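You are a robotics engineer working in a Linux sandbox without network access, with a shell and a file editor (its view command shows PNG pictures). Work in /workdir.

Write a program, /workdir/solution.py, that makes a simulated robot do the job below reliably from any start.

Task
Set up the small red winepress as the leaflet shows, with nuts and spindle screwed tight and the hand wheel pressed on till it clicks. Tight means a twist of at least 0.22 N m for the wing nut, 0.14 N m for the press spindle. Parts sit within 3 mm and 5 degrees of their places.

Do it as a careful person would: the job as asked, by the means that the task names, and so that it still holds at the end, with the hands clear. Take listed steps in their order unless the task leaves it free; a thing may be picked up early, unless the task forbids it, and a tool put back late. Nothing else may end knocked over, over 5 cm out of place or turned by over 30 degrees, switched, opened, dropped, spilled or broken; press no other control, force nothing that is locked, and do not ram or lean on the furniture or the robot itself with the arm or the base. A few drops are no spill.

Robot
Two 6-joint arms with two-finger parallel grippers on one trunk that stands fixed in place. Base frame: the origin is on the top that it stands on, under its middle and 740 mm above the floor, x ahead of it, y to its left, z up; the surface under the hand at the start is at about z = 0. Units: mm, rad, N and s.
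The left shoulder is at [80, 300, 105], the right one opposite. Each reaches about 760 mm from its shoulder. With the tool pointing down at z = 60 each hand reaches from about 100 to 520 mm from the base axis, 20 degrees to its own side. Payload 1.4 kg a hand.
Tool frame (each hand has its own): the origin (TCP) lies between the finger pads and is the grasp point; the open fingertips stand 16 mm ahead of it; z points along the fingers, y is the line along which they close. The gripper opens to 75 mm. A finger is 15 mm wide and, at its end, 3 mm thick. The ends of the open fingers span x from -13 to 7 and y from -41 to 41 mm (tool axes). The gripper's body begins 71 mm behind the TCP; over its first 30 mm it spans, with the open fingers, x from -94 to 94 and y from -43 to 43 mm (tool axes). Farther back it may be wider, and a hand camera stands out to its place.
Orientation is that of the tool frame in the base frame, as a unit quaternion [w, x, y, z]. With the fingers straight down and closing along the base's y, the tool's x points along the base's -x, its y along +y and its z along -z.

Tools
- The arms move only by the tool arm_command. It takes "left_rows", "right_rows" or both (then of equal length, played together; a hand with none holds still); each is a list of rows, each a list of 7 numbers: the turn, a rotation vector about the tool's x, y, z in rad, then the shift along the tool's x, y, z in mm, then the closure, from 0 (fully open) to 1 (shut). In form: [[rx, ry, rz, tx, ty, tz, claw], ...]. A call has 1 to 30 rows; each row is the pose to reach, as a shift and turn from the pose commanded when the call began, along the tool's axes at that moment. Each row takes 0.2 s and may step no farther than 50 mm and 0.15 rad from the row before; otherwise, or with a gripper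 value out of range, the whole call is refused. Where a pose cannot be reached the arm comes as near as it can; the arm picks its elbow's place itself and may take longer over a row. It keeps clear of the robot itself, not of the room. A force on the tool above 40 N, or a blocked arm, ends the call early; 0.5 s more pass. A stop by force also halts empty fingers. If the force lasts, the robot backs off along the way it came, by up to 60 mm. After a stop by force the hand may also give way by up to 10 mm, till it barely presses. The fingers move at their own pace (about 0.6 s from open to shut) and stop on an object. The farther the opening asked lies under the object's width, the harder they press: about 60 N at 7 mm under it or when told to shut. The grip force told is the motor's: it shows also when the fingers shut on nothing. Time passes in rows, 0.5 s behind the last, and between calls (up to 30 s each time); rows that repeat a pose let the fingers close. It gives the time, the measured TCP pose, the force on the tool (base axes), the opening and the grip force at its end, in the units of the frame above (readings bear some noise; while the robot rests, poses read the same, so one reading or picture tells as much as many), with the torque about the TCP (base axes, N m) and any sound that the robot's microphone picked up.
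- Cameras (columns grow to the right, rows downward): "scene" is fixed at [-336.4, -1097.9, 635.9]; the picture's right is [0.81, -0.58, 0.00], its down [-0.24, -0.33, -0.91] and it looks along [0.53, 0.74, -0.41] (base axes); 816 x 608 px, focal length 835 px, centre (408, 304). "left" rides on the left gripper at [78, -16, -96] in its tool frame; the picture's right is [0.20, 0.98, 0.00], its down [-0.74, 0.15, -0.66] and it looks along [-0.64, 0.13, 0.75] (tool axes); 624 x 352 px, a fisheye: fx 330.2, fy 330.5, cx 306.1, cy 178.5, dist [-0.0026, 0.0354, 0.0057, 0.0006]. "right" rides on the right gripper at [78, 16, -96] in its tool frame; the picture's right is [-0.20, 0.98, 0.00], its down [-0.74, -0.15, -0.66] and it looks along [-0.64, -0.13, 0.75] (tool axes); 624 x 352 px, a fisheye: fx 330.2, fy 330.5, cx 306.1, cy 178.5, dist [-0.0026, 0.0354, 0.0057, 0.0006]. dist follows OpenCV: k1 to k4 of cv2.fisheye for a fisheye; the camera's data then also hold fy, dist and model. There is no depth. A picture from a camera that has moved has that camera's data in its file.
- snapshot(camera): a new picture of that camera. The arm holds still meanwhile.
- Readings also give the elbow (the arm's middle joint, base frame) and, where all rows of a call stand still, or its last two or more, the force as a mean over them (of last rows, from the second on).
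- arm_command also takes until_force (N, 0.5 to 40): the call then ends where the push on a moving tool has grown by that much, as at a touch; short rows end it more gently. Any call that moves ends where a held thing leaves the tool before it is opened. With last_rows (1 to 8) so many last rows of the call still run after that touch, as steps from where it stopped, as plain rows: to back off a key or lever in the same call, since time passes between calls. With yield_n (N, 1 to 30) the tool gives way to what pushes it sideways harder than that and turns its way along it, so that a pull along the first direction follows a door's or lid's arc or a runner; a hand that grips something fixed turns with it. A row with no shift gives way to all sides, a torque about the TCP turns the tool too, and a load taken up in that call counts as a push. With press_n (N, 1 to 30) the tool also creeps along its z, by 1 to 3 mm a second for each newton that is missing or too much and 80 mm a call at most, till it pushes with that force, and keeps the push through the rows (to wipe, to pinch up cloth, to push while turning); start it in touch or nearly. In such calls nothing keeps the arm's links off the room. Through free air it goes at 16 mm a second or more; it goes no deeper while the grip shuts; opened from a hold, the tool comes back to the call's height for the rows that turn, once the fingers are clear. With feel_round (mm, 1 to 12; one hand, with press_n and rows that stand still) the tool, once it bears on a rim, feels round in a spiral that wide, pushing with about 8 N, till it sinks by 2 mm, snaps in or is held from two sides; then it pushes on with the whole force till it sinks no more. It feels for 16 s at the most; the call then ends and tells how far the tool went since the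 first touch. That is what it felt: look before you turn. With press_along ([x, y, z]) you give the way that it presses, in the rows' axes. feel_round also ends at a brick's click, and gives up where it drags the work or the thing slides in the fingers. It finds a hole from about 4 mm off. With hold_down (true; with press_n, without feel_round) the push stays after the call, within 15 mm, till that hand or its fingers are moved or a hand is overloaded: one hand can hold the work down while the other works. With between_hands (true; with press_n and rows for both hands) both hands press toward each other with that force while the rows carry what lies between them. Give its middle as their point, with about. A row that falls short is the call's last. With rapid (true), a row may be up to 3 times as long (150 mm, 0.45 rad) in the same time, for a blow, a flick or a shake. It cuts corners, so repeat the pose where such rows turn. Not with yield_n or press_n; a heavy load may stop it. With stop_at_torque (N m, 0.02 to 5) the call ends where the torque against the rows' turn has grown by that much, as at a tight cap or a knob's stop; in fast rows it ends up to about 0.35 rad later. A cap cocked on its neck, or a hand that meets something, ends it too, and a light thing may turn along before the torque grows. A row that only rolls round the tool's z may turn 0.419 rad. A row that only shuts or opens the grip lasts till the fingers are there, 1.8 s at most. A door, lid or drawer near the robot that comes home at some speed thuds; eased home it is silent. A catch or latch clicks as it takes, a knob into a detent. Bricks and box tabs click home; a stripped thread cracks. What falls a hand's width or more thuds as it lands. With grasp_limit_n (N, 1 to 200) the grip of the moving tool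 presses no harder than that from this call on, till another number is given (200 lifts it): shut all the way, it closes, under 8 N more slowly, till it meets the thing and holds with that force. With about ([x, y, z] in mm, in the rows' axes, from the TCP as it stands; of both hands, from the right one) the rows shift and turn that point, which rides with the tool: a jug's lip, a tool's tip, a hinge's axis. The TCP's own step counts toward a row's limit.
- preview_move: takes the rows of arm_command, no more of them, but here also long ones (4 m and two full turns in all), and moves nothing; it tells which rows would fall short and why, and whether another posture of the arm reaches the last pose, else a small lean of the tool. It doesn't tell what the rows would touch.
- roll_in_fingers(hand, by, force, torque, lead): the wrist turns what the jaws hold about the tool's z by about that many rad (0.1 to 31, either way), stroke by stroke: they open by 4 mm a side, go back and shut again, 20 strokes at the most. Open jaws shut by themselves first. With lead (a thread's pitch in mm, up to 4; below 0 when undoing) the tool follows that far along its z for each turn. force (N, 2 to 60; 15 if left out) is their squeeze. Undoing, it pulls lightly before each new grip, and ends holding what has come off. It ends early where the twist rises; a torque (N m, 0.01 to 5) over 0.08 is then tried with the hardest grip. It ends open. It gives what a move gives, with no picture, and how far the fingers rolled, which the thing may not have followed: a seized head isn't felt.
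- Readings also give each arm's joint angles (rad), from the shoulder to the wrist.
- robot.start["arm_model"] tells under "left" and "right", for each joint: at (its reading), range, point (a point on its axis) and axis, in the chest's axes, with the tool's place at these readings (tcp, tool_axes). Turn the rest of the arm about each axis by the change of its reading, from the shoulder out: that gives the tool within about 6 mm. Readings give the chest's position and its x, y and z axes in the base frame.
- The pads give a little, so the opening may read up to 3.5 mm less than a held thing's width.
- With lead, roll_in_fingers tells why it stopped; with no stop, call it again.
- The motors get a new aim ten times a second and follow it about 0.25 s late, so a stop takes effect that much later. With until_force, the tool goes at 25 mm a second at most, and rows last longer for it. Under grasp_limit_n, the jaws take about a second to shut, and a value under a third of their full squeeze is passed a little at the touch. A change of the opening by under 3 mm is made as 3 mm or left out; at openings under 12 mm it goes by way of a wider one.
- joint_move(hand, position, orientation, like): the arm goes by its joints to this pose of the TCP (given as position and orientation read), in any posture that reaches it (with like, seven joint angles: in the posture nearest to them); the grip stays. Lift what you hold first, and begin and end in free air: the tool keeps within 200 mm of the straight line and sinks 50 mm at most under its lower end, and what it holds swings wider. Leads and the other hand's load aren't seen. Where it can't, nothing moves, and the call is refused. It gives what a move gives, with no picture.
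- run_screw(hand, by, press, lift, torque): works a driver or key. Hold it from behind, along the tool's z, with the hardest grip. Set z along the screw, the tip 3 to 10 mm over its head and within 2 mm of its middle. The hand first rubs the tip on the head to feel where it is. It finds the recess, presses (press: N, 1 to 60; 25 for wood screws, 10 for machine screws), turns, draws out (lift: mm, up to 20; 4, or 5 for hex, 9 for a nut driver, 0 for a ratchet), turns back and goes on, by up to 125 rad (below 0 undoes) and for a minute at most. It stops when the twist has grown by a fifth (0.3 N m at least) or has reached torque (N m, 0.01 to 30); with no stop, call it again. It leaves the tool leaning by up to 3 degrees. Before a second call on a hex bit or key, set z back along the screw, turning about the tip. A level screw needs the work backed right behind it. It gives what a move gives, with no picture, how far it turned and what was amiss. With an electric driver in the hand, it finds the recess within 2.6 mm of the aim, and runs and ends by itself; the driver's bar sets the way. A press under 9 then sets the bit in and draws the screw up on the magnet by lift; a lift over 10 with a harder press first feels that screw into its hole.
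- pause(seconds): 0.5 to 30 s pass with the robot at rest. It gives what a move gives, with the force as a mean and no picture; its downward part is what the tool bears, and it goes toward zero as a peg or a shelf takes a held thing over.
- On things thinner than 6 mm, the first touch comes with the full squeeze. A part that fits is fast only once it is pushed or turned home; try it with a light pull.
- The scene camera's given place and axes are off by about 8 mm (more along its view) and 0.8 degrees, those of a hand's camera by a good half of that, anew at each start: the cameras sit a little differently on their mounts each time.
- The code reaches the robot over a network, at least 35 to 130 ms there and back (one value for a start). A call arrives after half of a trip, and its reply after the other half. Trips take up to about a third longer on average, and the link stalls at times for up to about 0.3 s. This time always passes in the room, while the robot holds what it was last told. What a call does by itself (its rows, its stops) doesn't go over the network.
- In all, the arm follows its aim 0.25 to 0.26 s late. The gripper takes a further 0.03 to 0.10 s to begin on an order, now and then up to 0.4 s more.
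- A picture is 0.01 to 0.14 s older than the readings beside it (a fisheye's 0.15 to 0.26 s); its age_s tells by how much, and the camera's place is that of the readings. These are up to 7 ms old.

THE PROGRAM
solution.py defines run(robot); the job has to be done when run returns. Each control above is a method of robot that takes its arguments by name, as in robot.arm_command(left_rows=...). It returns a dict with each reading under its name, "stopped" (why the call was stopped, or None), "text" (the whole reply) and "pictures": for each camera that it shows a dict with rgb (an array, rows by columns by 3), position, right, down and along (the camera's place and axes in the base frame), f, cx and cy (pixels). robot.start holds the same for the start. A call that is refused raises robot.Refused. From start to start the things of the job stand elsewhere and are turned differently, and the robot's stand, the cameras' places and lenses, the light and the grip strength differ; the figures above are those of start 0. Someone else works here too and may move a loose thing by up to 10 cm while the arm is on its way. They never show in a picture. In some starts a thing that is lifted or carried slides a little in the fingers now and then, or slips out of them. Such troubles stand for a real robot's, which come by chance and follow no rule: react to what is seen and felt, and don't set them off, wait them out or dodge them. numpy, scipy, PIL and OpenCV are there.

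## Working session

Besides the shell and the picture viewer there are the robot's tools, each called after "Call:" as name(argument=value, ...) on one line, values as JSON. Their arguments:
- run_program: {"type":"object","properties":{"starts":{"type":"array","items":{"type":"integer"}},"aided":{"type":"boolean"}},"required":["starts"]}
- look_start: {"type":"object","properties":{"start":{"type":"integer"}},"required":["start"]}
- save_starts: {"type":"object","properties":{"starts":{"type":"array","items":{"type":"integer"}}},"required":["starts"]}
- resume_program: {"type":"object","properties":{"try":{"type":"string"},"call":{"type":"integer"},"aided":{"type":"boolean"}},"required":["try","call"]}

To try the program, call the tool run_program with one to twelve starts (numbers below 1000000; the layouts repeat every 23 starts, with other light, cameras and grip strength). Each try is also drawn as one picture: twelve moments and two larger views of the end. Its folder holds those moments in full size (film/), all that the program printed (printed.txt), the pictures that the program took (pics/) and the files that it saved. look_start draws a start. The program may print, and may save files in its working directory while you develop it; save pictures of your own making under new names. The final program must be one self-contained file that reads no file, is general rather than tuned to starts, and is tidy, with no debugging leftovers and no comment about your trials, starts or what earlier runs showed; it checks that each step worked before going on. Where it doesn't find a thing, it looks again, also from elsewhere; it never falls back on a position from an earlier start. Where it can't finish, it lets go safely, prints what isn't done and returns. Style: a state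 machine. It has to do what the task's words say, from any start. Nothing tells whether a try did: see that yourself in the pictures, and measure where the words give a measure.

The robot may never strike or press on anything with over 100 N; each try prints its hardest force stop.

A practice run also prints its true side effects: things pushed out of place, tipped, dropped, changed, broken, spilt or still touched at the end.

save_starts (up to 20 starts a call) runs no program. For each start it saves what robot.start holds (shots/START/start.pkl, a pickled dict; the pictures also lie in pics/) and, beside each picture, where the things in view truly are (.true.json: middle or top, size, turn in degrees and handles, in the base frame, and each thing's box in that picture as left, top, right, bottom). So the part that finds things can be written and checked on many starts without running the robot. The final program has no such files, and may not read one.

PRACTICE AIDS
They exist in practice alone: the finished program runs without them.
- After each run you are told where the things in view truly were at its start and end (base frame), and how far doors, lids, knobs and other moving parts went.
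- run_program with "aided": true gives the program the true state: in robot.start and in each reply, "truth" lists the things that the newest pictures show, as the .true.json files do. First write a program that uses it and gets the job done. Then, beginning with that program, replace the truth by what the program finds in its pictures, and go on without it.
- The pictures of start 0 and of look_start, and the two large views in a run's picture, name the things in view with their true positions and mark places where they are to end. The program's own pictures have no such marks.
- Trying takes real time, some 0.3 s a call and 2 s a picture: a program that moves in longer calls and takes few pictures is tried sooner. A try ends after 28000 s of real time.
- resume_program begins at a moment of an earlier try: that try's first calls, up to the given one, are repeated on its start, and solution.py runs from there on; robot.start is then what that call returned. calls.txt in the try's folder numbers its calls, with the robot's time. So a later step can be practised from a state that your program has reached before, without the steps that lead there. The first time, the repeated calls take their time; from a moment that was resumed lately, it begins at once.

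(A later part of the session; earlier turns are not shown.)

```bash
cd /workdir; cat src/50_search.py
```

```text
# ---------------------------------------------------------------------------
# Finding the table and the things on it
# ---------------------------------------------------------------------------

AREA = np.array([[20.0, -760.0], [780.0, 860.0]])
CELL = 2.0


def upside_down(kind):
    return about(SHAPES[kind].middle, turn(0, np.pi))


def resting(kind, tilt, azimuth=0):
    """The pose on the table, with its middle over the origin, of a thing that is tipped by so many degrees."""
    shape = SHAPES[kind]
    pose = turn(0, tilt * DEG) @ turn(2, azimuth * DEG) @ shift(*-shape.middle)
    return shift(z=-apply(pose, shape.ends.reshape(-1, 3))[:, 2].min()) @ pose


# The ways in which a thing can rest on the table, the usual one first: its tilt, the azimuth of that tilt
# and the turn after which it looks the same.
RESTS = {kind: [(resting(kind, tilt, azimuth), period * DEG) for tilt, azimuth, period in rests] for kind, rests in {
    "press": [(0, 0, 360)],
    "ring": [(0, 0, 45)],
    "hoop": [(0, 0, 45)],
    "yoke": [(0, 0, 180), (90, 0, 360)],
    "rack": [(0, 0, 360)],
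    "block": [(0, 0, 90)],
    "beaker": [(0, 0, 0), (88, 0, 360), (180, 0, 0)],
    "parcel": [(0, 0, 0), (90, 0, 180)],
    "plunger": [(0, 0, 0), (112, 0, 360)],
    "wheel": [(0, 0, 0)],
    "nut": [(90, 0, 360), (0, 0, 180), (122, 0, 360), (90, 20, 360), (90, -20, 360)],
    "stave": [(0, 0, 180), (90, 90, 180), (90, 0, 180)],
}.items()}
RESTS["spindle"] = [(shift(z=-2.2) @ resting("spindle", 83), 2 * np.pi)]

# The ways to lay a thing down, the best first. A nut that is laid with its wings level rolls over.
STEADY_RESTS = RESTS | {"nut": RESTS["nut"][1:], "beaker": RESTS["beaker"][:2], "yoke": RESTS["yoke"][:1]}

# How well the pictures usually bear out a thing's outline.
USUAL_SUPPORT = dict.fromkeys(SHAPES, 0.72) | {"parcel": 0.35, "spindle": 0.56, "beaker": 0.63, "nut": 0.66}

# Redness, yellowness and brightness against the table's wood, and how much they vary.
RED, BLACK, OAK = (0.8, -0.3, -0.5), (-0.29, -0.5, -0.72), (0.2, 0.39, -0.3)
TINTS = {
    "press": ((0.25, -0.05, -0.5), (0.3, 0.2, 0.4)), "hoop": (RED, (0.35, 0.25, 0.4)), "yoke": (RED, (0.35, 0.25, 0.4)),
    "ring": (BLACK, (0.15, 0.2, 0.3)), "wheel": (BLACK, (0.15, 0.2, 0.3)),
    "rack": ((0.12, 0.2, -0.35), (0.12, 0.2, 0.3)), "plunger": (OAK, (0.12, 0.2, 0.3)), "stave": (OAK, (0.11, 0.16, 0.35)),
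    "block": ((-0.03, 0, 0), (0.1, 0.15, 0.2)), "parcel": ((-0.06, -0.03, 0.02), (0.08, 0.12, 0.12)),
    "beaker": ((-0.14, -0.24, -0.2), (0.12, 0.15, 0.2)), "nut": ((-0.01, 0.47, -0.1), (0.13, 0.22, 0.3)),
    "spindle": ((-0.22, -0.42, -0.25), (0.1, 0.16, 0.3)), "table": ((0, 0, 0), (0.06, 0.08, 0.2)),
}


def nearest_rest(kind, pose, twins):
    """The way to rest on the table that is most like a pose."""
    rests = np.concatenate([rest @ twins for rest, _ in RESTS[kind]])
    rest = rests[(rests[:, 2, :3] @ pose[2, :3]).argmax()]
    return shift(*apply(pose, SHAPES[kind].middle)[:2]) @ turn(2, heading((pose @ inv(rest))[:, 0])) @ rest


def distinct(poses, shape):
    """Leaves out the poses that put a shape nearly where an earlier one does."""
    kept = []
    for pose in poses:
        if all(np.abs(shape.distance(apply(inv(other) @ pose, shape.skin)) - shape.distance(shape.skin)).mean() > 0.6
               for other in kept):
            kept.append(pose)
    return kept


def tint_misfit(kind, tint, channels=3):
    usual, spread = TINTS[kind]
    return (((tint - usual) / spread)[..., :channels] ** 2).sum(-1)


def square(middle, reach):
    return middle[:2] + [[-reach], [reach]]


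def level_grid(low, high, step):
    x, y = (np.arange(a, b, step) for a, b in zip(low, high))
    return np.stack(np.broadcast_arrays(x[:, None], y[None], 0.0), -1)


def table_plane(pictures):
    """The frame of the nearly level plane on which the pictures' textures agree best."""
    tile, heights = 10, span(40, 2)
    grid = level_grid((60, -700), (710, 800), 5)
    total, squares = np.zeros((2, len(heights)) + grid.shape[:2], np.float32)
    for picture in pictures:
        grey = np.float32(picture.rgb).sum(2)
        fine = cv2.GaussianBlur(grey, (0, 0), 1.0) - cv2.GaussianBlur(grey, (0, 0), 2.5)
        fine *= picture.open_pixels() / np.sqrt(cv2.GaussianBlur(fine ** 2, (0, 0), 5) + 9)
        into = inv(picture.eye.pose)
        under, level, over = (picture.project(apply(into, grid + z * UP)) for z in (-40, 0, 40))
        for k, u in enumerate(heights / 40):
            texture = sample(fine, level + u * (over - under) / 2 + u * u * ((over + under) / 2 - level))
            total[k] += texture
            squares[k] += texture ** 2
    rows, columns = np.array(grid.shape[:2]) // tile
    match = (total ** 2 - squares).reshape(len(heights), rows, tile, columns, tile).mean((2, 4))
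    match = np.arcsinh(match.reshape(len(heights), -1))
    middles = grid.reshape(rows, tile, columns, tile, 3).mean((1, 3)).reshape(-1, 3) - [350, 0, -1]
    plane = np.zeros(3)
    for steps in ((0.005, 0.003, 2), (0.001, 0.0006, 0.4)):
        planes = plane + lattice(span(12, 1), span(12, 1), span(12, 1)) * steps
        index = (planes @ middles.T - heights[0]) / 2
        scores = sum(np.interp(at, np.arange(len(heights)), m) for at, m in zip(index.T, match.T))
        plane = planes[scores.argmax()]
    return motion([350, 0, plane[2], plane[1], -plane[0], 0]) @ shift(x=-350)


def find_leaflet(points):
    """The pose of the leaning sheet on which the most features lie."""
    points = points[(points[:, 2] > 15) & (points[:, 0] < AREA[1, 0] - 40)]
    best, pose = 40, None
    for yaw in span(15, 0.5) * DEG:
        sheet = apply(inv(turn(2, yaw) @ LEAFLET_LEAN), points)
        for level in sheet[:40 * (len(sheet) // 40):len(sheet) // 40 or 1, 2]:
            across = np.sort(sheet[np.abs(sheet[:, 2] - level) < 2.5, 1])
            ends = np.searchsorted(across, across + 410)
            first = (ends - np.arange(len(ends))).argmax()
            if ends[first] - first > best:
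                best, middle = ends[first] - first, np.percentile(across[first:ends[first]], [0.5, 99.5]).mean()
                pose = turn(2, yaw) @ shift(level / LEAFLET_LEAN[0, 2], middle)
    return pose


class Bench:
    """The bare wood. Past its rim other things may stand, the taller the farther out."""

    def __init__(self, top):
        wood = np.uint8((np.abs(top.paint[..., :2]) < [0.22, 0.24]).all(-1))
        gains, cells = cv2.morphologyEx(wood, cv2.MORPH_OPEN, np.ones((9, 9))).ravel() - 0.3, top.grid.reshape(-1, 3)
        self.inward, self.rim = np.array([[1.0, 0]]), AREA[0, :1]
        for side in (90, -90, 180):
            normals = turn(2, (side + span(6, 0.5)) * DEG)[:, :2, 0]
            levels = (np.int32((cells[:, :2] @ normal + 1000) / CELL) for normal in normals)
            cut_off = np.cumsum([np.bincount(level, gains * (self.inset(cells) > 0), 1000) for level in levels], 1)
            k, level = np.unravel_index(cut_off.argmin(), cut_off.shape)
            self.inward, self.rim = np.r_[self.inward, [normals[k]]], np.r_[self.rim, (level + 1) * CELL - 1000]
        self.gaps = CELL * cv2.distanceTransform(cv2.medianBlur(wood, 7), cv2.DIST_L2, 3)

    def bare(self, points):
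        """How far points are from anything that isn't the colour of wood."""
        cells = ((points[..., :2] - AREA[0]) / CELL).astype(int).clip(0, np.array(self.gaps.shape) - 1)
        return self.gaps[cells[..., 0], cells[..., 1]]

    def take_in(self, points):
        """Moves the rim out past points at which a part was found."""
        self.rim = np.minimum(self.rim, (points[:, :2] @ self.inward.T).min(0))

    def inset(self, points):
        return (points[..., :2] @ self.inward.T - self.rim).min(-1)

    def height(self, points):
        return np.clip(-0.6 * (self.inset(points) + 15), 0, 130)


class TopView:
    """The pictures laid onto level planes, on which level edges keep their true shape."""

    MARGIN = 90

    def __init__(self, pictures, area):
        self.pictures, self.low = pictures, area[0]
        self.grid = level_grid(*area, CELL)
        self.masks = [picture.open_pixels() * picture.unblotted for picture in pictures]
        self.slices, self.paint = {}, self.tints(10)

    def layers(self, z):
        """Per picture: the window of cells that it shows, their colours and their weights."""
        for picture, mask in zip(self.pictures, self.masks):
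            eye = picture.eye.pose
            into = inv(eye)
            coarse = self.grid[::8, ::8] + z * UP
            quality = ((eye[2, 3] - z) / norm(coarse - eye[:3, 3])).clip(0, 1)
            cells = np.argwhere((sample(mask, picture.project(apply(into, coarse))) > 0) & (quality > 0.5))
            if not len(cells):
                continue
            window = tuple(slice(max(0, 8 * a - 8), 8 * b + 9) for a, b in zip(cells.min(0), cells.max(0)))
            points = self.grid[window] + z * UP
            uv = picture.project(apply(into, points))
            steep = ((eye[2, 3] - z) / norm(points - eye[:3, 3]) - 0.5).clip(0, 1)
            blur = max(0.3, 0.35 * CELL * picture.focal[0] / max(eye[2, 3] - z, 60))
            colours = sample(cv2.GaussianBlur(picture.rgb, (0, 0), blur), uv)
            yield picture, window, colours, np.float32(2 * steep * sample(mask, uv))

    def edges(self, z):
        if z not in self.slices:
            total = np.zeros((8,) + self.grid.shape[:2], np.float32)
            weights = np.full(self.grid.shape[:2], 0.1, np.float32)
            for _, window, colours, weight in self.layers(z):
                gx, gy, noise = colour_gradients(colours)
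                for k, edge in enumerate(edge_maps(gy, gx, noise)):
                    total[k][window] += weight * edge
                weights[window] += weight
            spread = [cv2.GaussianBlur(cv2.dilate(edge / weights, np.ones((2, 2))), (0, 0), 0.7) for edge in total]
            self.slices[z] = [np.pad(np.int8(100 * (edge - cv2.blur(edge, (15, 15)))), self.MARGIN)
                              for edge in spread]
        return self.slices[z]

    def tints(self, z):
        """Each cell's tint against the wood; far from any tint where no picture shows the cell."""
        total = np.zeros(self.grid.shape[:2] + (4,), np.float32) + [0.01, 0.01, 0.01, 1e-3]
        for picture, window, colours, weight in self.layers(z):
            total[window] += np.dstack([picture.against_wood(tints(colours)) * weight[..., None], weight])
        return np.float32(total[..., :3] / total[..., 3:])

    def candidates(self, kind, shape, rest, period, allowed, count):
        """The poses at which the shape's outline from above and its colour fit best, each after its score."""
        far = turn(0, np.pi) @ shift(z=-3000) @ rest
        points, tangents, _ = outline(shape, far, 2 / 3000)
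        chosen = np.linspace(0, len(points) - 1, min(len(points), 70)).astype(int)
        points, tangents = apply(rest, points[chosen]), tangents[chosen] @ rest[:3, :3].T
        levels = np.array([6, 11, 16, 22, 26, 33, 39, 48, 60, 66, 80, 96, 167, 192])
        levels = levels[np.abs(points[:, 2:] - levels).argmin(1)]
        rows, columns = self.grid.shape[:2]
        skin = apply(rest, shape.skin[::8])
        paint = np.exp(-tint_misfit(kind, self.paint, 2) / 2) * 20 * len(points) / len(skin)
        paint = np.pad(np.int16(paint), self.MARGIN)
        best, best_yaw = np.zeros((rows, columns), np.int16), np.zeros((rows, columns), np.float32)
        for yaw in np.linspace(0, period, int(period * norm(points[:, :2]).mean() / 2.5) + 2)[:-1]:
            score = np.zeros((rows, columns), np.int16)
            cells = np.rint(apply(turn(2, yaw), points)[:, :2] / CELL).astype(int) + self.MARGIN
            for (i, j), k, z in zip(cells, normal_index(apply(turn(2, yaw), tangents)), levels):
                score += self.edges(z)[k][i:i + rows, j:j + columns]
            for i, j in np.rint(apply(turn(2, yaw), skin)[:, :2] / CELL).astype(int) + self.MARGIN:
                score += paint[i:i + rows, j:j + columns]
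            best_yaw[score > best] = yaw
            np.maximum(best, score, out=best)
        best *= allowed
        for _ in range(count):
            i, j = np.unravel_index(best.argmax(), best.shape)
            yield best[i, j] / len(points), shift(*self.grid[i, j] - [1, 1, 0]) @ turn(2, best_yaw[i, j]) @ rest
            best[max(0, i - 6):i + 7, max(0, j - 6):j + 7] = 0


def sphere(count):
    """Directions that are spread evenly."""
    k = np.arange(count) + 0.5
    return (turn(2, 2.4 * k) @ turn(1, np.arccos(1 - 2 * k / count)))[:, :3, 2]


class Swarm:
    """Flocks of poses of a fallen part, which climb to where the pictures show its colour and its outline."""

    SIGHTS = sphere(300)
    BLURS = (11, 7, 3)
    ROUNDS = ((0, 5, 48), (0, 4, 24), (1, 3, 24), (1, 2.5, 12), (1, 2, 12), (2, 1.5, 6), (2, 1, 4), (2, 0.7, 2))

    def __init__(self, kind, pictures):
        self.kind, self.shape, self.random = kind, SHAPES[kind], np.random.default_rng(0)
        self.sketches = np.array([self.sketch(sight) for sight in self.SIGHTS])
        self.views = [(picture, inv(picture.eye.pose), *self.maps(picture)) for picture in pictures]

    def sketch(self, sight):
        """The two ends of 32 dashes on the outline that shows from one side, and some points of the skin."""
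        points, tangents, _ = outline(self.shape, shift(*-self.shape.middle - 250 * sight), 0.006)
        chosen = np.linspace(0, len(points) - 1, 32).astype(int)
        return np.r_[points[chosen], (points + tangents)[chosen], self.shape.skin[::10]]

    def maps(self, picture):
        """How much each pixel speaks for the part: by its tint and, for each blur and direction, by its edges."""
        tint, free = picture.against_wood(tints(cv2.GaussianBlur(picture.rgb, (0, 0), 1))), picture.open_pixels()
        own, wood = (np.exp(-tint_misfit(kind, tint, 2) / 4) for kind in (self.kind, "table"))
        paint = (own - wood - 0.08) / (own + wood + 0.08) * free * cv2.dilate(picture.unblotted, np.ones((7, 7)))
        known = picture.covered(np.concatenate([triangles for _, _, triangles in picture.screens]))
        sharp = [cv2.GaussianBlur(edge * free, (0, 0), 0.8) for edge in edge_maps(picture.gx, picture.gy, picture.noise)]
        spread = (cv2.GaussianBlur(cv2.dilate(edge, np.ones((blur // 2 + 1,) * 2)), (0, 0), blur / 4)
                  for blur in self.BLURS for edge in sharp)
        edges = np.array([np.int8(100 * free * (edge - cv2.blur(edge, (41, 41)))) for edge in spread])
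        return np.float32(cv2.GaussianBlur(np.where(known, 0.4 * paint.clip(0), paint), (0, 0), 1.5)), edges

    def colour(self, points):
        return sum(paint[picture.pixels(picture.project(apply(into, points)))] for picture, into, paint, _ in self.views)

    def score(self, poses, level):
        total = np.zeros(len(poses))
        for picture, into, paint, edges in self.views:
            middles = apply(into @ poses, self.shape.middle)
            shown = picture.inside(picture.project(middles), -30)
            T = into @ poses[shown]
            sights = (middles[shown, None] @ T[:, :3, :3])[:, 0]
            starts, ends, skin = np.split(picture.project(apply(T, self.sketches[(sights @ self.SIGHTS.T).argmin(1)])), [32, 64], 1)
            total[shown] += edges[(8 * level + normal_index(ends - starts), *picture.pixels(starts))].mean(1) / 100
            total[shown] += (0.35 - 0.1 * level) * paint[picture.pixels(skin)].mean(1)
        return total

    def over_table(self, poses):
        lowest = (poses[..., 2, :3] @ self.shape.skin.T + poses[..., 2, 3:]).min(-1)
        return shift(z=-lowest.clip(None, 0)) @ poses

    def flock(self, seeds):
        """The best of many poses that put the skin on one of the seeds; half of them are near some way to rest."""
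        random, rests = self.random, [rest for rest, _ in RESTS[self.kind]]
        leans = motion(random.normal(0, [0, 0, 0, 0.15, 0.15, 0], (2000, 6))) @ random.choice(rests, 2000)
        tumbles = turn(0, np.arccos(random.uniform(-1, 1, 2000))) @ turn(2, random.uniform(-np.pi, np.pi, 2000))
        turns = turn(2, random.uniform(-np.pi, np.pi, 4000)) @ np.r_[leans, tumbles]
        anchors = apply(turns, random.choice(self.shape.skin, (4000, 1)))[:, 0]
        poses = self.over_table(shift(*(random.choice(seeds, 4000) - anchors).T) @ turns)
        return poses[np.argsort(-self.score(poses, 0))[:48]]

    def flocks(self, points, count):
        """Flocks round those of the points that have the part's colour most."""
        colour = self.colour(points) - points[:, 2] / 300
        left = colour.copy()
        for _ in range(count):
            if left.max(initial=0) > 0.1:
                near = norm(points - points[left.argmax()]) < 30
                yield self.flock(points[near & (colour > 0.6 * left.max())])
                left[near] = 0

    def climb(self, poses, gaps):
        """The best poses that a flock gets to, with their scores; `gaps` tells how far points are from other things."""
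        spread = (self.shape.skin - self.shape.middle) ** 2
        sizes = np.r_[1, 1, 1, 1 / (1.3 * np.sqrt(spread.sum(1).mean() - spread.mean(0)))]
        for level, step, count in self.ROUNDS:
            moves = self.random.normal(0, step * sizes, (len(poses), 24, 6)) * (self.random.random((len(poses), 24, 6)) < 0.6)
            moves[:, 0] = 0
            tried = self.over_table(poses[:, None] @ about(self.shape.middle, motion(moves)))
            scores = self.score(tried.reshape(-1, 4, 4), level).reshape(-1, 24)
            poses = tried[np.arange(len(tried)), scores.argmax(1)]
            gap = gaps(apply(poses, self.shape.skin[::3]))
            scores = scores.max(1) - 0.3 * (-gap - 2).clip(0).mean(1) - 0.01 * (gap.min(1) - 4).clip(0)
            best = np.argsort(-scores)[:count]
            poses, scores = poses[best], scores[best]
        return list(zip(scores, poses))


class Guess:
    """A shape at a pose, fitted to the pictures that show it best and judged by all that show it.

    The fit slides it over the table, or moves it every way if it is `free`.
    """

    def __init__(self, kind, shape, pose, pictures, free=False):
        self.kind, self.shape, self.pose, self.free = kind, shape, pose, free
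        self.into = {picture: inv(picture.eye.pose) for picture in pictures}
        best = pictures = [edges.picture for edges in self.outlines(pictures, 1)]
        for reach, blur in ((6, 2.5), (4, 1.2), (3, 0.8)):
            found = [edges for edges in self.outlines(best, reach) if edges.share > 0.4]
            found = sorted(found, key=lambda edges: -edges.count)[:5]
            best = [edges.picture for edges in found]
            for _ in range(3 if found else 0):
                self.slide(found, blur)
        found, self.support, self.tint = self.outlines(pictures, 3), 0.0, np.zeros(3)
        if best and found:
            blur = 0.7 + shape.radius / 220
            agreement = np.concatenate([edges.agreement(self.seen_in(edges.picture), blur) for edges in found])
            self.support = agreement.sum() / (len(agreement) + 10)
            self.tint = np.median([self.tint_in(picture) for picture in best], 0)

    @property
    def middle(self):
        return apply(self.pose, self.shape.middle)

    @property
    def merit(self):
        return self.support - 0.02 * tint_misfit(self.kind, self.tint)

    @property
    def quality(self):
        return self.merit / max(USUAL_SUPPORT[self.kind], 0.48)

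    def seen_in(self, picture):
        return self.into[picture] @ self.pose

    def outlines(self, pictures, reach):
        found = (Edges(picture, self.shape, T, picture.screens_for(apply(T, self.shape.middle), self.shape.radius), reach)
                 for picture, T in zip(pictures, map(self.seen_in, pictures)))
        return [edges for edges in found if edges.count > 8]

    def slide(self, found, blur):
        frame, axes = shift(*self.middle), np.eye(6) if self.free else np.eye(6)[:, [0, 1, 5]]
        ways = adjoint(inv(self.pose) @ frame) @ axes
        H, g = map(sum, zip(*(edges.pull(self.seen_in(edges.picture), blur) for edges in found)))
        step = np.linalg.solve(ways.T @ H @ ways + np.diag(np.repeat([0.05, 30], 3) @ axes), ways.T @ g)
        self.pose = frame @ motion(axes @ step) @ inv(frame) @ self.pose

    def or_reversed(self):
        """The better of this guess and of that with its ends changed over."""
        pose = about(self.middle, turn(2, np.pi)) @ self.pose
        return max(self, Guess(self.kind, self.shape, pose, list(self.into), self.free), key=lambda guess: guess.merit)

    def tint_in(self, picture):
        T, ring = self.seen_in(picture), polygon(self.shape.radius + 8, 0, 40, self.middle[:2])
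        own, around = (picture.tints_at(points[picture.shows(points, [apply(T, self.shape.triangles), picture.gripper])])
                       for points in (apply(T, self.shape.skin), apply(self.into[picture], ring)))
        if not len(own) or not len(around):
            return np.zeros(3)
        return np.r_[picture.against_wood(np.median(own, 0))[:2], np.median(own[:, 2]) - np.median(around[:, 2])]
```

```bash
cd /workdir; cat src/20_shapes.py; cat dev/load.py
```

```text
# ---------------------------------------------------------------------------
# Shapes of the parts and of the gripper
# ---------------------------------------------------------------------------

def polygon(radius, z, corners, at=(0, 0)):
    """A level regular polygon. Up to eight corners, the radius is that of its flats."""
    a = (np.arange(corners) + 0.5) * 2 * np.pi / corners
    r = radius / np.cos(np.pi / corners) if corners <= 8 else radius
    return np.c_[at[0] + r * np.cos(a), at[1] + r * np.sin(a), np.full(corners, float(z))]


def rectangle(a, b, z, at=(0, 0)):
    return np.array([(a, b, z), (-a, b, z), (-a, -b, z), (a, -b, z)], float) + [*at, 0]


class Shape:
    """A rigid body: triangles that hide things, edges that show, solids to keep clear of."""

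    def __init__(self):
        self.triangles = np.zeros((0, 3, 3))
        self.ends = np.zeros((0, 2, 3))
        self.normals = np.zeros((0, 2, 3))
        self.sharp = np.zeros(0, bool)
        self.solids = []

    def middle(self):
        return (self.ends.min((0, 1)) + self.ends.max((0, 1))) / 2

    def radius(self):
        return norm(self.ends - self.middle).max()

    def skin(self):
        """Points spread evenly over the surface."""
        a, b, c = np.swapaxes(self.triangles, 0, 1)
        areas = np.cumsum(norm(np.cross(b - a, c - a)))
        faces = np.searchsorted(areas, (np.arange(150) + 0.5) / 150 * areas[-1])
        return np.einsum("pk,pkd->pd", np.random.default_rng(0).dirichlet([1, 1, 1], 150), self.triangles[faces])

    def add_edges(self, a, b, n1, n2, sharp):
        self.ends = np.r_[self.ends, np.stack([a, b], 1)]
        self.normals = np.r_[self.normals, np.stack([n1 + 0 * a, n2 + 0 * a], 1)]
        self.sharp = np.r_[self.sharp, sharp | np.zeros(len(a), bool)]

    def loft(self, rings, closed=False, T=np.eye(4), unseen=()):
        """Skins a stack of rings; the last joins the first if closed, else both get a lid."""
        rings = apply(T, np.array(rings, float))
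        if closed:
            low, high = rings, np.roll(rings, -1, 0)
        else:
            first, last = (0 * ring + ring.mean(0) for ring in rings[[0, -1]])
            low, high = np.r_[[first], rings], np.r_[rings, [last]]
        low_next, high_next = np.roll(low, -1, 1), np.roll(high, -1, 1)
        normals = unit(np.cross(high_next - low, high - low_next))
        faces = np.r_[np.stack([low, low_next, high_next], 2), np.stack([low, high_next, high], 2)]
        faces = faces.reshape(-1, 3, 3)
        areas = norm(np.cross(faces[:, 1] - faces[:, 0], faces[:, 2] - faces[:, 0]))
        self.triangles = np.r_[self.triangles, faces[areas > 1e-6]]
        for k, ring in enumerate(rings):
            n1, n2 = normals[[k - 1, k] if closed else [k, k + 1]]
            if k not in unseen:
                self.add_edges(ring, np.roll(ring, -1, 0), n1, n2, (n1 * n2).sum(1) < 0.85)
        for a, b, n1 in zip(low, high, normals):
            n2 = np.roll(n1, 1, 0)
            if np.ptp(n1, axis=0).max() > 0.05:
                self.add_edges(a, b, n1, n2, (n1 * n2).sum(1) < 0.85)
        return self

    def lathe(self, profile, corners=24, at=(0, 0), closed=False, unseen=()):
        self.loft([polygon(r, z, corners, at) for r, z in profile], closed, unseen=unseen)
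        return self

    def box(self, a, b, z0, z1, at=(0, 0), T=np.eye(4)):
        self.loft([rectangle(a, b, z0, at), rectangle(a, b, z1, at)], T=T)
        return self.brick(a, b, z0, z1, at, T)

    def mark(self, ring, T=np.eye(4)):
        """A line on a face that looks up, such as the rim of a hole."""
        ring = apply(T, ring)
        self.add_edges(ring, np.roll(ring, -1, 0), T[:3, 2], T[:3, 2], True)
        return self

    def stripe(self, ring):
        """A line round an upright wall."""
        ahead = np.roll(ring, -1, 0)
        outward = unit((ring + ahead) * [1, 1, 0])
        self.add_edges(ring, ahead, outward, outward, True)
        return self

    def brick(self, a, b, z0, z1, at=(0, 0), T=np.eye(4)):
        self.solids.append((inv(T @ shift(*at, (z0 + z1) / 2)), np.array([a, b, (z1 - z0) / 2]), None))
        return self

    def tube(self, r0, r1, z0, z1, at=(0, 0)):
        r0 = r0 or -r1
        half = np.array([r1 - r0, z1 - z0]) / 2
        self.solids.append((inv(shift(*at, (z0 + z1) / 2)), half, (r0 + r1) / 2))
        return self

    def distance(self, points):
        """Signed distance of points, in the shape's frame, from its solids."""
        nearest = np.inf
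        for into, half, radius in self.solids:
            p = points @ into[:3, :3].T + into[:3, 3]
            if radius is not None:
                p = np.stack([np.hypot(p[..., 0], p[..., 1]) - radius, p[..., 2]], -1)
            out = np.abs(p) - half
            nearest = np.minimum(nearest, norm(np.maximum(out, 0)) + np.minimum(out.max(-1), 0))
        return nearest


POST_Y, SHOULDER_Z, STUD_TOP = 90.0, 166.3, 192.0
TRAY_FLOOR, PLATE_TOP, BOARD_TOP, WEB_TOP = 56.0, 60.0, 6.0, 9.0
BEAKER_SPOT, SPOT_TOP = (-90.0, -90.0), 7.0
SLOT_RADIUS, RING_HEIGHT, STAVE_LENGTH = 47.4, 22.0, 90.0
HOOP_SKIRT, YOKE_HEIGHT, PLUNGER_HEIGHT, PARCEL_HEIGHT = 13.0, 14.0, 66.0, 36.0
SHANK_LENGTH, HEX_TOP, PEG_TOP = 48.1, 64.2, 78.0
LEAFLET_LEAN = turn(1, -60 * DEG)
RACK_PLACES = [shift(x, y, 6.0) for x in (-64.5, -21.5, 21.5, 64.5) for y in (-29.25, 29.25)]


def make_press():
    press = Shape().lathe([(78, 52), (78, 66), (74, 66), (74, TRAY_FLOOR)], 48)
    press.lathe([(37.4, TRAY_FLOOR), (37.4, PLATE_TOP)], 8)
    press.tube(0, 78, 0, TRAY_FLOOR).tube(74, 78, 52, 66).box(15, 103, 33, 48)
    for y in (-POST_Y, POST_Y):
        press.lathe([(7.4, 48), (7.4, SHOULDER_Z), (4, SHOULDER_Z), (4, STUD_TOP)], 20, (0, y))
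        press.tube(0, 7.4, 48, SHOULDER_Z, (0, y)).tube(0, 4, SHOULDER_Z, STUD_TOP, (0, y))
    press.box(15, 8.6, 51, 63, (93, 0), turn(2, -135 * DEG))
    press.box(96.6, 115.6, 0, BOARD_TOP, (-27, -8))
    for radius in (28.5, 30.5):
        press.mark(polygon(radius, BOARD_TOP, 32, BEAKER_SPOT))
    return press


def make_beaker():
    beaker = Shape().lathe([(20.8, 0), (26, 8.2), (27.1, 40), (23.8, 40), (22, 4)], 32, unseen=(4,))
    return beaker.stripe(polygon(26.8, 30, 32)).stripe(polygon(27, 35.8, 32)).tube(0, 26.5, 0, 40)


def make_ring():
    ring = Shape().lathe([(56.6, 0), (56.6, RING_HEIGHT), (38, RING_HEIGHT), (38, 0)], 8, closed=True)
    for k in range(8):
        ring.mark(rectangle(6.3, 13.3, RING_HEIGHT, (SLOT_RADIUS, 0)), turn(2, k * np.pi / 4))
    return ring.tube(39, 59, 0, RING_HEIGHT)


def make_stave():
    profile = [(2.4, 0), (0, 2.4), (0, STAVE_LENGTH)]
    return Shape().loft([rectangle(6 - bevel, 13 - bevel, z) for bevel, z in profile]).brick(6, 13, 0, STAVE_LENGTH)


def make_hoop():
    profile = [(57.9, 0), (57.9, 17), (42.9, 17), (42.9, HOOP_SKIRT), (54.5, HOOP_SKIRT), (54.5, 0)]
    return Shape().lathe(profile, 8, closed=True, unseen=(3, 4, 5)).tube(44, 60, 0, 17)


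def make_plunger():
    profile = [(36.5, 0), (36.5, 10.9), (13.95, 11.9), (13.95, 63.5), (13.3, 64), (13.85, 64), (13.85, PLUNGER_HEIGHT)]
    return Shape().lathe(profile, 32, unseen=(4, 5)).tube(0, 36.5, 0, 11).tube(0, 14, 0, PLUNGER_HEIGHT)


def make_yoke():
    yoke = Shape().box(104.7, 13.9, 0, YOKE_HEIGHT).mark(polygon(7.9, YOKE_HEIGHT, 16))
    for x in (-POST_Y, POST_Y):
        yoke.mark(polygon(4.9, YOKE_HEIGHT, 16, (x, 0)))
    return yoke


def make_nut():
    nut = Shape().lathe([(8.4, 0), (8.4, 11.1), (4.2, 11.1), (4.2, 0)], 20, closed=True)
    wing = np.array([(7.3, 3), (18.8, 8.4), (18.8, 21.8), (12, 21.8), (7.3, 11.6)])
    for angle in (0, np.pi):
        faces = [np.c_[wing, np.full(5, side)] for side in (-1.8, 1.8)]
        nut.loft(faces, T=turn(2, angle) @ turn(0, np.pi / 2))
    return nut.tube(0, 8.4, 0, 11.1).brick(18.8, 1.8, 7, 21.8)


def make_spindle():
    spindle = Shape().lathe([(6.9, 0), (6.9, SHANK_LENGTH)], 20).tube(0, 7, 0, PEG_TOP)
    spindle.lathe([(13, SHANK_LENGTH), (13, HEX_TOP)], 6).tube(0, 14, SHANK_LENGTH, HEX_TOP)
    return spindle.lathe([(4, HEX_TOP), (4, PEG_TOP - 1)], 20)


def make_wheel():
    profile = [(29, 2), (29, 12), (25, 14), (23, WEB_TOP), (11, WEB_TOP), (9, 14), (5.3, 14), (5.3, 0)]
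    return Shape().lathe(profile, 32, closed=True, unseen=(7,)).tube(0, 29, 0, 13)


def make_rack(stave_places=()):
    rack = Shape().box(85.9, 54, 0, 25.7)
    for place in stave_places:
        rack.box(6, 13, 20, STAVE_LENGTH, T=place)
    return rack


SHAPES = {
    "press": make_press(),
    "ring": make_ring(),
    "hoop": make_hoop(),
    "yoke": make_yoke(),
    "nut": make_nut(),
    "spindle": make_spindle(),
    "wheel": make_wheel(),
    "stave": make_stave(),
    "beaker": make_beaker(),
    "parcel": Shape().lathe([(25.4, 0), (29.1, 7.6), (29.2, 28.4), (25.4, PARCEL_HEIGHT)])
                     .tube(0, 29, 0, PARCEL_HEIGHT),
    "plunger": make_plunger(),
    "block": Shape().box(26.8, 26.8, 0, 34).mark(polygon(8, 34, 16)),
    "rack": make_rack(),
    "leaflet": Shape().box(168, 211, -3, 0, (168, 0), LEAFLET_LEAN).brick(168, 211, -40, 0, (168, 0), LEAFLET_LEAN),
}

FINGER_SECTIONS = ((-71, -65, -8, 4.5, 25), (-60, -65, 7, 5, 25), (-51, -64.8, 6.5, 3.35, 24.4),
                   (-10.5, -28.8, 6.5, 0.8, 7.6), (16, -5.1, 6.5, -0.1, 2.9))


def make_finger(side, sections, grown=0.0):
    """Sections along the tool's z give the finger's back, front, inner and outer faces."""
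    rings = np.array([[(front + grown, outer + grown, z), (0.6 * back if z < 16 else back, outer + grown, z),
                       (back - grown, inner - grown, z), (front + grown, inner - grown, z)]
                      for z, back, front, inner, outer in sections], float) * [1, side, 1]
    rings[-1, :, 2] += grown
    return Shape().loft(rings[:, ::side], unseen=(0,))


FINGERS = {side: make_finger(side, FINGER_SECTIONS[2:]) for side in (1, -1)}
THICK_FINGERS = {side: make_finger(side, FINGER_SECTIONS, 1.5) for side in (1, -1)}
GRIPPER_BODY = Shape().box(45, 70, -100, -62, (-36, 0))


def gripper_triangles(opening):
    fingers = [THICK_FINGERS[side].triangles + [0, side * opening / 2, 0] for side in (1, -1)]
    return np.concatenate([GRIPPER_BODY.triangles, *fingers])


def make_finger_balls():
    """Balls (x, y, z, radius) on the faces of the finger on the +y side, with the gripper shut."""
    sections = np.array(FINGER_SECTIONS)
    balls = []
    for z in (16, 10, 3, -4, -11, -20, -30, -40, -51, -61, -70):
        _, _, front, inner, outer = (np.interp(z, sections[:, 0], column) for column in sections.T)
        back = np.interp(z, (-68, -10.5, 16), (-94, -28.8, -5))
        for x in np.linspace(back, front, int((front - back) / 11) + 2):
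            balls += [(x, y, z, max(0, -z) / 30) for y in (inner, outer)]
    return np.array(balls)


FINGER_BALLS = make_finger_balls()
HAND_BALLS = np.array([(x, y, -80, 17) for x in (-76, -44, -12) for y in (-30, 0, 30)]
                      + [(-44, 0, z, 38) for z in (-110, -140, -170)] + [(20, 0, -118, 14), (50, 0, -108, 14)])
CAMERA_BALL = np.array([82, -16, -101, 23])
LINK_BALLS = {1: np.array([(0, 0, z, 48) for z in (130, 200, 264)]),
              2: np.array([(-30, 0, 25, 48)] + [(-60, 0, z, 36) for z in (70, 115, 160, 205)]),
              3: np.array([(0, 0, 0, 48), (-30, 0, 40, 42), (-58, 0, 74, 42)])}
ARM_BALLS = {0: np.array([(0, 0, 30, 60), (20, 0, 105, 58)]), **LINK_BALLS,
             6: np.array([(0, 0, -20, 60), (-44, 0, -90, 75), (70, 0, -100, 40)])}
UPPER_ARM = Shape().tube(0, 57, -40, 280)


def stand_distance(points):
    """The distance of points from the zones round the trunk and the arms' feet, which the robot won't enter."""
    x, aside, z = points[..., 0], np.abs(np.abs(points[..., 1]) - 300), points[..., 2]
    trunk = norm(points[..., :2]) - np.interp(z, (80, 130), (64, 52))
    feet = np.maximum(np.hypot(x - 60, (aside - 70).clip(0)) - 55, z - 65)
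    return np.minimum(np.minimum(trunk, feet), np.maximum(np.hypot(x - 60, aside) - 58, z - 150))
import glob, pickle, sys, time
for _f in sorted(glob.glob('/workdir/src/*.py')): exec(compile(open(_f).read(), _f, 'exec'))
np.set_printoptions(precision=2, suppress=True, linewidth=200)
def readlog(run):
    run = '/workdir/runs/' + run
    with open(run + '/log.pkl', 'rb') as f:
        while True:
            try: n, k, r = pickle.load(f)
            except Exception: return
            if isinstance(r, dict):
                for p in (r.get('pictures') or {}).values(): p['rgb'] = cv2.imdecode(p['rgb'], 1)
            yield n, k, r
def crop(im, cx, cy, w, h, z, lab='', gain=1.0):
    M = np.float32([[z, 0, -(cx - w / 2) * z + (z - 1) / 2], [0, z, -(cy - h / 2) * z + (z - 1) / 2]])
    o = cv2.warpAffine(im, M, (int(w * z), int(h * z)), flags=cv2.INTER_CUBIC)
    if gain != 1: o = (255 * (o / 255.) ** (1 / gain)).astype(np.uint8)
    o = np.ascontiguousarray(o[..., ::-1]); cv2.putText(o, str(lab), (3, 16), 0, .55, (0, 255, 255), 2); return o
def grid(ims, cols, out='/workdir/v/a.png', scale=1):
    h = max(i.shape[0] for i in ims); w = max(i.shape[1] for i in ims); rows = -(-len(ims) // cols); S = np.zeros((rows * h, cols * w, 3), np.uint8)
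    for k, i in enumerate(ims): r, c = divmod(k, cols); S[r * h:r * h + i.shape[0], c * w:c * w + i.shape[1]] = i
    cv2.imwrite(out, S if scale == 1 else cv2.resize(S, None, fx=scale, fy=scale, interpolation=cv2.INTER_AREA))
class Replay:
    class Refused(Exception): pass
    class End(BaseException): pass
    def __init__(s, run, stop=1e9):
        s.it = readlog(run); s.start = next(s.it)[2]; s.truth = {}; s.n = 0; s.stop = stop; s.note(s.start)
    def note(s, r):
        for t in r.get('truth') or []: s.truth[(t['name'].split()[-1], *t['centre'][:2])] = t
    def __getattr__(s, name):
        if name.startswith('__'): raise AttributeError(name)
        def call(**k):
            s.n += 1
            n, k0, r = next(s.it, (None,) * 3)
            if n != name or s.n > s.stop: raise s.End(f'call {s.n}: {name} vs {n}')
            if isinstance(r, str): raise s.Refused(r)
            s.note(r); return r
        return call
def draw(pic, items, z=2, gain=1.2, box=None, lab=''):
    x0, y0, w, h = box or (0, 0, *pic.size); im = crop(pic.rgb, x0 + w / 2, y0 + h / 2, w, h, z, lab, gain)
    for i, (sh, T) in enumerate(items):
        P, *_ = outline(sh, T, 5 / z / 330); P = apply(T, P); P = P[pic.inside(pic.project(P))]
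        for j, (o, U) in enumerate(items):
            if j != i: P = P[~hidden(P, apply(U, o.triangles))]
        for u, v in (pic.project(P) - [x0, y0] + .5) * z - .5: cv2.rectangle(im, (int(u), int(v)), (int(u) + 1, int(v) + (z > 2)), (0, 255, 0), -1)
    return im
def items(sc, pic):
    into = inv(pic.eye.pose); M = inv(pic.eye.local.value)
    return [(t.shape, into @ t.pose) for t in sc.things if t.known] + [(FINGERS[s], M @ shift(y=s * pic.opening / 2)) for s in (1, -1)]
exec(open('/workdir/dev/keep.py').read())

if hasattr(Scene,'leads'): Thing.ruled_out=[]; Arm.emptied=False; Picture.screens=[]; Picture.unblotted=1
```

```bash
cd /workdir; cat dev/keep.py; cat dev/job.py; cat dev/dbg.py | head -150; cat dev/p1.py; ls runs/026_start120/ck | tail -3; ls runs/026_start118/ck | tail -12; tail -5 runs/026_start120/dev.txt
```

```text
import pickle, io
def _names():
    g = globals(); m = {id(v): ('g', k) for k, v in g.items() if isinstance(v, (type, Shape))}
    m.update({id(v): ('s', k) for k, v in SHAPES.items()})
    m.update({id(v): ('p', k) for k, v in g.get('PARTS', {}).items()}); return m
def save(obj, path):
    m = _names()
    class P(pickle.Pickler):
        def persistent_id(s, o):
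            if type(o).__name__ in ('Recorder', 'Replay', 'Fake') : return ('r', 0)
            return m.get(id(o))
    with open(path, 'wb') as f: P(f).dump(obj)
def restore(path, robot=None):
    class U(pickle.Unpickler):
        def persistent_load(s, p): return robot if p[0] == 'r' else {'g': globals(), 's': SHAPES, 'p': globals().get('PARTS')}[p[0]][p[1]]
    with open(path, 'rb') as f: return U(f).load()
# dev tail: logs, checkpoints, resume
import glob, traceback, json
CFG = json.load(open(os.environ.get('CFG', '/workdir/dev/cfg.json'))); json.dump(CFG, open('cfg.json', 'w'))
LAB = CFG.get('lab', {}).get(str(START))
def _wrap(cls, name, after):
    f = getattr(cls, name)
    def g(s, *a, **k):
        r = f(s, *a, **k); after(s, r, *a, **k); return r
    setattr(cls, name, g)
def _rel(b, t): return fmt(inv(b.frame) @ t.pose @ inv(b.turned))
def _F(arm): return np.array(arm.reply[arm.hand + '_force'])
_wrap(Hand, 'line_up', lambda s, r, b, p: log('  lined', _rel(b, s.arm.held), 'want', fmt(p[:6]), 'F', _F(s.arm)))
_wrap(Hand, 'guide', lambda s, r, b, a, k: log('  guided', _rel(b, s.arm.held), 'want', fmt(k[-1][:6]), 'F', _F(s.arm), 'open', s.arm.opening))
_wrap(Hand, 'try_seat', lambda s, r, b, st, aim, al: log('  try_seat', r, aim[:2]))
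_wrap(Hand, 'take', lambda s, r, t, tw, h: log('  took', r, s.arm.hand, 'open', s.arm.opening, 'w', h.width, 'pitch', round(h.pitch / DEG), 'grip', s.arm.reply[s.arm.hand + '_grip_force']))
_wrap(Hand, 'let_go', lambda s, r, p: log('  let go'))
def _turned(s, r, angles, **k):
    log(f'   turn rows {len(angles)} got {(s.held_at-s.bearing)/DEG:.0f} twist {s.arm.twist:.2f} open {s.arm.opening:.1f} z {s.thing.pose[2,3]:.1f}', 'F', _F(s.arm), 'drift', (s.arm.pose - s.screwed(s.held_at - s.bearing) @ s.held[0])[:3, 3])
_wrap(Screwing, 'turn_through', _turned)
_wrap(Screwing, 'take_hold', lambda s, r: log(f'  stroke {s.strokes} grip {s.grip} at {(s.held_at-s.low)/DEG:.0f} open {s.arm.opening:.1f} twist {s.arm.twist:.2f}', truth(s.thing.kind, s.thing.middle)))
_read = Arm.read
KEYS = set()
def _read2(s, r):
    _read(s, r)
    new = set(r) - KEYS; KEYS.update(r)
    odd = [k for k in r if not k.startswith(('left_', 'right_', 'chest', 'left joints', 'right joints')) and k not in ('t', 'text', 'stopped', 'pictures', 'truth', 'stops so far')]
    if odd: log('   reply', {k: r[k] for k in odd})
Arm.read = _read2
def _now(job): return max(a.reply['t'] for a in job.scene.arms)
import builtins
def print(*a, **k):
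    if 'file' in k: return builtins.print(*a, **k)
    builtins.print(f'[{REC.n}]', *[str(x)[:900] for x in a]); log('PRINT', *a)
def dev_run(job, state):
    global JOB
    t0 = time.time(); JOB = job
    for kind in job.todo if LAB else ():
        if kind not in CFG['labs'][LAB]: job.todo[kind] = []
    if LAB: job.todo['stave'] = job.todo['stave'][:CFG.get('labstaves', 8)]
    while state is not State.DONE:
        if state is State.CHOOSE or state is State.CLICK or (state is State.GRIP_THREAD and job.screwing is None):
            os.makedirs('ck', exist_ok=True); save((job, state, REC.n, REC.last), f'ck/{REC.n:04d}.pkl')
            if job.kind in CFG.get('stop_after', []) and not job.todo[job.kind]: state = State.FINISH
        if state not in (State.GRIP_THREAD, State.RUN_DOWN):
            log(state.name, job.kind, f't {_now(job):.0f} real {time.time()-t0:.0f} cpu {time.process_time():.0f}')
        was = state
        state = job.step(state)
        if was is State.CHOOSE and state is State.FETCH:
            p = job.plan; log(f' plan {job.kind} {p.hand.arm.hand} cost {p.cost:.1f} w {p.hold.width} pitch {p.hold.pitch/DEG:.0f} spot {p.spot is not None} seat', fmt(job.seat), 'pinch z', round(p.hold.pinch[2, 3]), 'to tilt', p.spot is not None and round(angle_between(p.spot[:3, 2], UP) / DEG))
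        if was is State.CHECK and job.thing and job.berth:
            log('  sits', _rel(job.berth, job.thing), truth(job.kind, job.thing.middle))
        if LAB:
            if state in (State.GRIP_THREAD, State.CLICK): state = State.ADVANCE
            if state is State.REVIEW: state = State.FINISH
            if job.setbacks > CFG.get('patience', 99) and was is not State.FINISH and state is not State.DONE:
                print('GAVE UP', job.kind)
                try:
                    job.finish()
                except Trouble as e: print('finish', e)
                if job.kind in ('ring', 'yoke', 'spindle') or any(a.held for a in job.scene.arms): state = State.DONE
                else: job.thing.seated = True; state = State.ADVANCE; job.setbacks = 0
        if time.time() - t0 > CFG.get('real', 1e9) and state is State.CHOOSE: state = State.FINISH
        if job.setbacks > CFG.get('patience', 99) and state is not State.DONE and was is not State.FINISH: state = State.FINISH
    print('left', [k for k, v in job.todo.items() if v])
    print(f'calls {REC.n} t {_now(job):.0f} real {time.time()-t0:.0f} cpu {time.process_time():.0f}')
def _mark(r): return (r.get('t'), str(r.get('left_joint angles')), str(r.get('right_joint angles')))
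_put = Recorder.put
def _put2(s, name, k, r):
    _put(s, name, k, r)
    if isinstance(r, dict): s.last = _mark(r)
Recorder.put = _put2
def run(robot):
    robot = Recorder(robot)
    try:
        if robot.start.get('t', 1) > 0.5:
            job, state, robot.n, _ = restore('/workdir/runs/' + CFG['resume'][str(START)], robot)
            for a in job.scene.arms: a.robot = robot
        else: job, state = Job(robot), State.SURVEY
        dev_run(job, state)
    except Exception:
        print('CRASH', traceback.format_exc()[-500:])
# drops on purpose, to practise the recovery
DROPS = [tuple(d) for d in CFG.get('drops', {}).get(str(START), [])]; COUNT = {}
if LAB:
    _r = np.random.default_rng(START)
    DROPS += [(k, n, int(_r.integers(4, 9))) for k, ns in CFG['labs'][LAB].items() for n in ns]
_insert = Hand.insert
def _insert2(s, berth):
    arm = s.arm; kind = arm.held.kind; COUNT[kind] = COUNT.get(kind, 0) + 1
    d = [d for d in DROPS if d[0] == kind and d[1] == COUNT[kind]]
    if not d: return _insert(s, berth)
    robot = arm.robot
    class Dropper:
        Refused = robot.Refused
        def __getattr__(_, n): return getattr(robot, n)
        def arm_command(_, **k):
            rows = k[arm.hand + '_rows']
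            if len(rows) < 11: return robot.arm_command(**k)
            rows = rows[:min(d[0][2], len(rows) - 5) + 1]
            for r in rows[-2:]: r[6] = 0.0
            arm.robot = robot; arm.read(robot.arm_command(**{arm.hand + '_rows': rows}, grasp_limit_n=200)); arm.forget_aim(); arm.emptied = True
            JOB.setbacks = 0; s.tried = []
            raise Trouble('dropped on purpose')
    arm.robot = Dropper()
    try: _insert(s, berth)
    finally: arm.robot = robot
Hand.insert = _insert2
def loose_truth(sc, thing):
    out = []
    for tr in REC.truths[::-1]:
        for t in tr:
            if thing.kind == t['name'].split()[-1] and not any(o.known and o.kind == thing.kind and norm(o.middle - t['centre']) < 28 for o in sc.things) and not any(norm(np.array(t['centre']) - u[0]) < 3 for u in out): out.append((t['centre'], t['tilt']))
    return out
_leads = Scene.leads
def _leads2(s, thing, pictures, area):
    t0 = time.process_time(); os.makedirs('ld', exist_ok=True)
    save((s, s.things.index(thing), [area], [(p.rgb, p.eye.pose, p.eye.local.value, p.opening, p.wood, p.focal, p.centre, p.lens) for p in pictures], list(REC.truths)), f'ld/{REC.n:04d}.pkl')
    L = _leads(s, thing, pictures, area)
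    log(f' leads {thing.kind} pics {len(pictures)} cpu {time.process_time()-t0:.0f} true', loose_truth(s, thing), '|', ' | '.join(f'{"free" if g.free else "flat"} q{g.quality:.2f} {g.middle.round()} t{angle_between(g.pose[:3, 2], UP)/DEG:.0f}' for g in L[:3]))
    if len(pictures) in range(1, 6):
        ims = []
        for p in pictures:
            im = _crop(p.rgb, 312, 176, 624, 352, 1, gain=1.25)
            for g, c in zip(L[:2], ((0, 255, 0), (255, 0, 255))):
                for e in g.outlines([p], 1):
                    for u, v in e.uv: cv2.rectangle(im, (int(u + .5), int(v + .5)), (int(u + .5), int(v + .5)), c, -1)
            ims.append(im)
        ims += [ims[0] * 0] * (len(ims) % 2)
        cv2.imwrite(f'ld/{REC.n:04d}.jpg', np.vstack([np.hstack(ims[i:i + 2]) for i in range(0, len(ims), 2)]), [cv2.IMWRITE_JPEG_QUALITY, 92])
    return L
Scene.leads = _leads2
_wrap(Scene, 'accept', lambda s, r, t, g: s.searching and log(' accepted', t.kind, t.middle, 'z axis', t.pose[:3, 2]))
# dev helpers: overlays of every examined picture, checkpoints
def _crop(im, cx, cy, w, h, z, lab='', gain=1.0):
    M = np.float32([[z, 0, -(cx - w / 2) * z + (z - 1) / 2], [0, z, -(cy - h / 2) * z + (z - 1) / 2]])
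    o = cv2.warpAffine(im, M, (int(w * z), int(h * z)), flags=cv2.INTER_CUBIC)
    return np.ascontiguousarray((255 * (o / 255.) ** (1 / gain)).astype(np.uint8)[..., ::-1])
LOGF = None
def log(*a):
    global LOGF
    LOGF = LOGF or open('dev.txt', 'w')
    print(f'[{REC.n}]', *a, file=LOGF, flush=True)
def fmt(T):
    v = six_vector(T) if np.ndim(T) == 2 else T
    return '(' + ' '.join(f'{x:.1f}' for x in v[:3]) + ' | ' + ' '.join(f'{x/DEG:.1f}' for x in v[3:]) + ')'
_snap = Arm.snapshot
def _snapshot(s, eye=None):
    global LAST
    LAST = _snap(s, eye); return LAST
Arm.snapshot = _snapshot
def overlay(sc, pic, name):
    im = _crop(pic.rgb, 312, 176, 624, 352, 2, gain=1.25)
    for sg in sc.sightings([pic], sc.parts(), 2):
        if sg.edges.count:
            for u, v in (sg.edges.uv + .5) * 2 - .5: cv2.rectangle(im, (int(u), int(v)), (int(u) + 1, int(v) + 1), (0, 255, 0), -1)
    cv2.putText(im, f'{REC.n} {name}', (330, 60), 0, .8, (0, 255, 255), 2); os.makedirs('ov', exist_ok=True)
    cv2.imwrite(f'ov/{REC.n:04d}.jpg', im, [cv2.IMWRITE_JPEG_QUALITY, 90])
_exam = Scene.examine
def _examine(s, arm, thing, *a, **k):
    l0, t0 = thing.local.value, arm.pose; r = _exam(s, arm, thing, *a, **k)
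    log(f' examine {thing.kind} sup {r:.2f} moved', fmt(inv(l0) @ thing.local.value), 'tool', fmt(inv(t0) @ arm.pose)); overlay(s, LAST, thing.kind); return r
Scene.examine = _examine
def truth(kind, near):
    for r in reversed(REC.truths):
        L = [t for t in r if kind in t['name'].split()[-1]]
        if L:
            t = min(L, key=lambda t: norm(np.array(t['centre']) - near)); return t['centre'], t['yaw'], t['tilt']
START = int(os.getcwd().split('start')[-1].split('_')[0])
# plans for parts that lie at random in unusual rests.  p1.py RUN kind nth rest count
exec(open('/workdir/dev/load.py').read())
import re
rng=np.random.default_rng(1)
kind,nth,count=sys.argv[1],int(sys.argv[2]),int(sys.argv[4])
for run in sys.argv[5:]:
    calls=[int(m) for m in re.findall(r'\[(\d+)\]  plan '+kind+' ',open(f'/workdir/runs/{run}/dev.txt').read())]
    job=restore(f'/workdir/runs/{run}/ck/{calls[nth]:04d}.pkl')[0]; sc=job.scene
    for h in job.hands: h.tried=[]
    job.todo={k:v for k,v in job.todo.items()}
    th=[t for t in sc.all(kind) if not t.seated][0]; m0=th.middle*[1,1,0]; seat=job.todo[kind][0]
    for r in map(int,sys.argv[3].split(',')):
        out=f'{run} {kind} rest{r}:'
        for n in range(count):
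            for _ in range(200):
                pose=shift(*m0+rng.normal(0,70,3)*[1,1,0])@turn(2,rng.uniform(0,7))@RESTS[kind][r][0]
                if job.planner.clearance(th,pose[None],30)[0]>2: break
            th.put(pose,ON_TABLE); t0=time.time(); p=job.planner.plan([th],seat)
            if p is None: out+=' DRAG' if job.planner.drag(th) else ' NONE'
            else: out+=f" {p.hand.arm.hand[0]}w{p.hold.width:.0f}z{p.hold.pinch[2,3]:.0f}p{p.hold.pitch/DEG:.0f}c{p.cost:.0f}"+(f">{angle_between(p.spot[:3,2],UP)/DEG:.0f}" if p.spot is not None else '')
            out+=f'({time.time()-t0:.0f}s)'
        print(out,flush=True)
0256.pkl
0295.pkl
0319.pkl
0499.pkl
0529.pkl
0581.pkl
0602.pkl
0703.pkl
0731.pkl
0758.pkl
0760.pkl
0792.pkl
0812.pkl
0832.pkl
0860.pkl
[319]  examine nut sup 0.99 moved (0.5 0.2 -0.2 | -0.4 -0.5 0.2) tool (0.0 1.2 -0.1 | -0.3 0.0 -0.1)
[319]   sits (0.0 0.0 7.5 | -0.0 0.0 -14.4) ([353.0, -250.0, 198.0], -150.0, 0)
[319] ADVANCE nut t 849 real 1184 cpu 178
[319] CHOOSE nut t 849 real 1184 cpu 178
[319] DRAG nut t 849 real 1189 cpu 180
```

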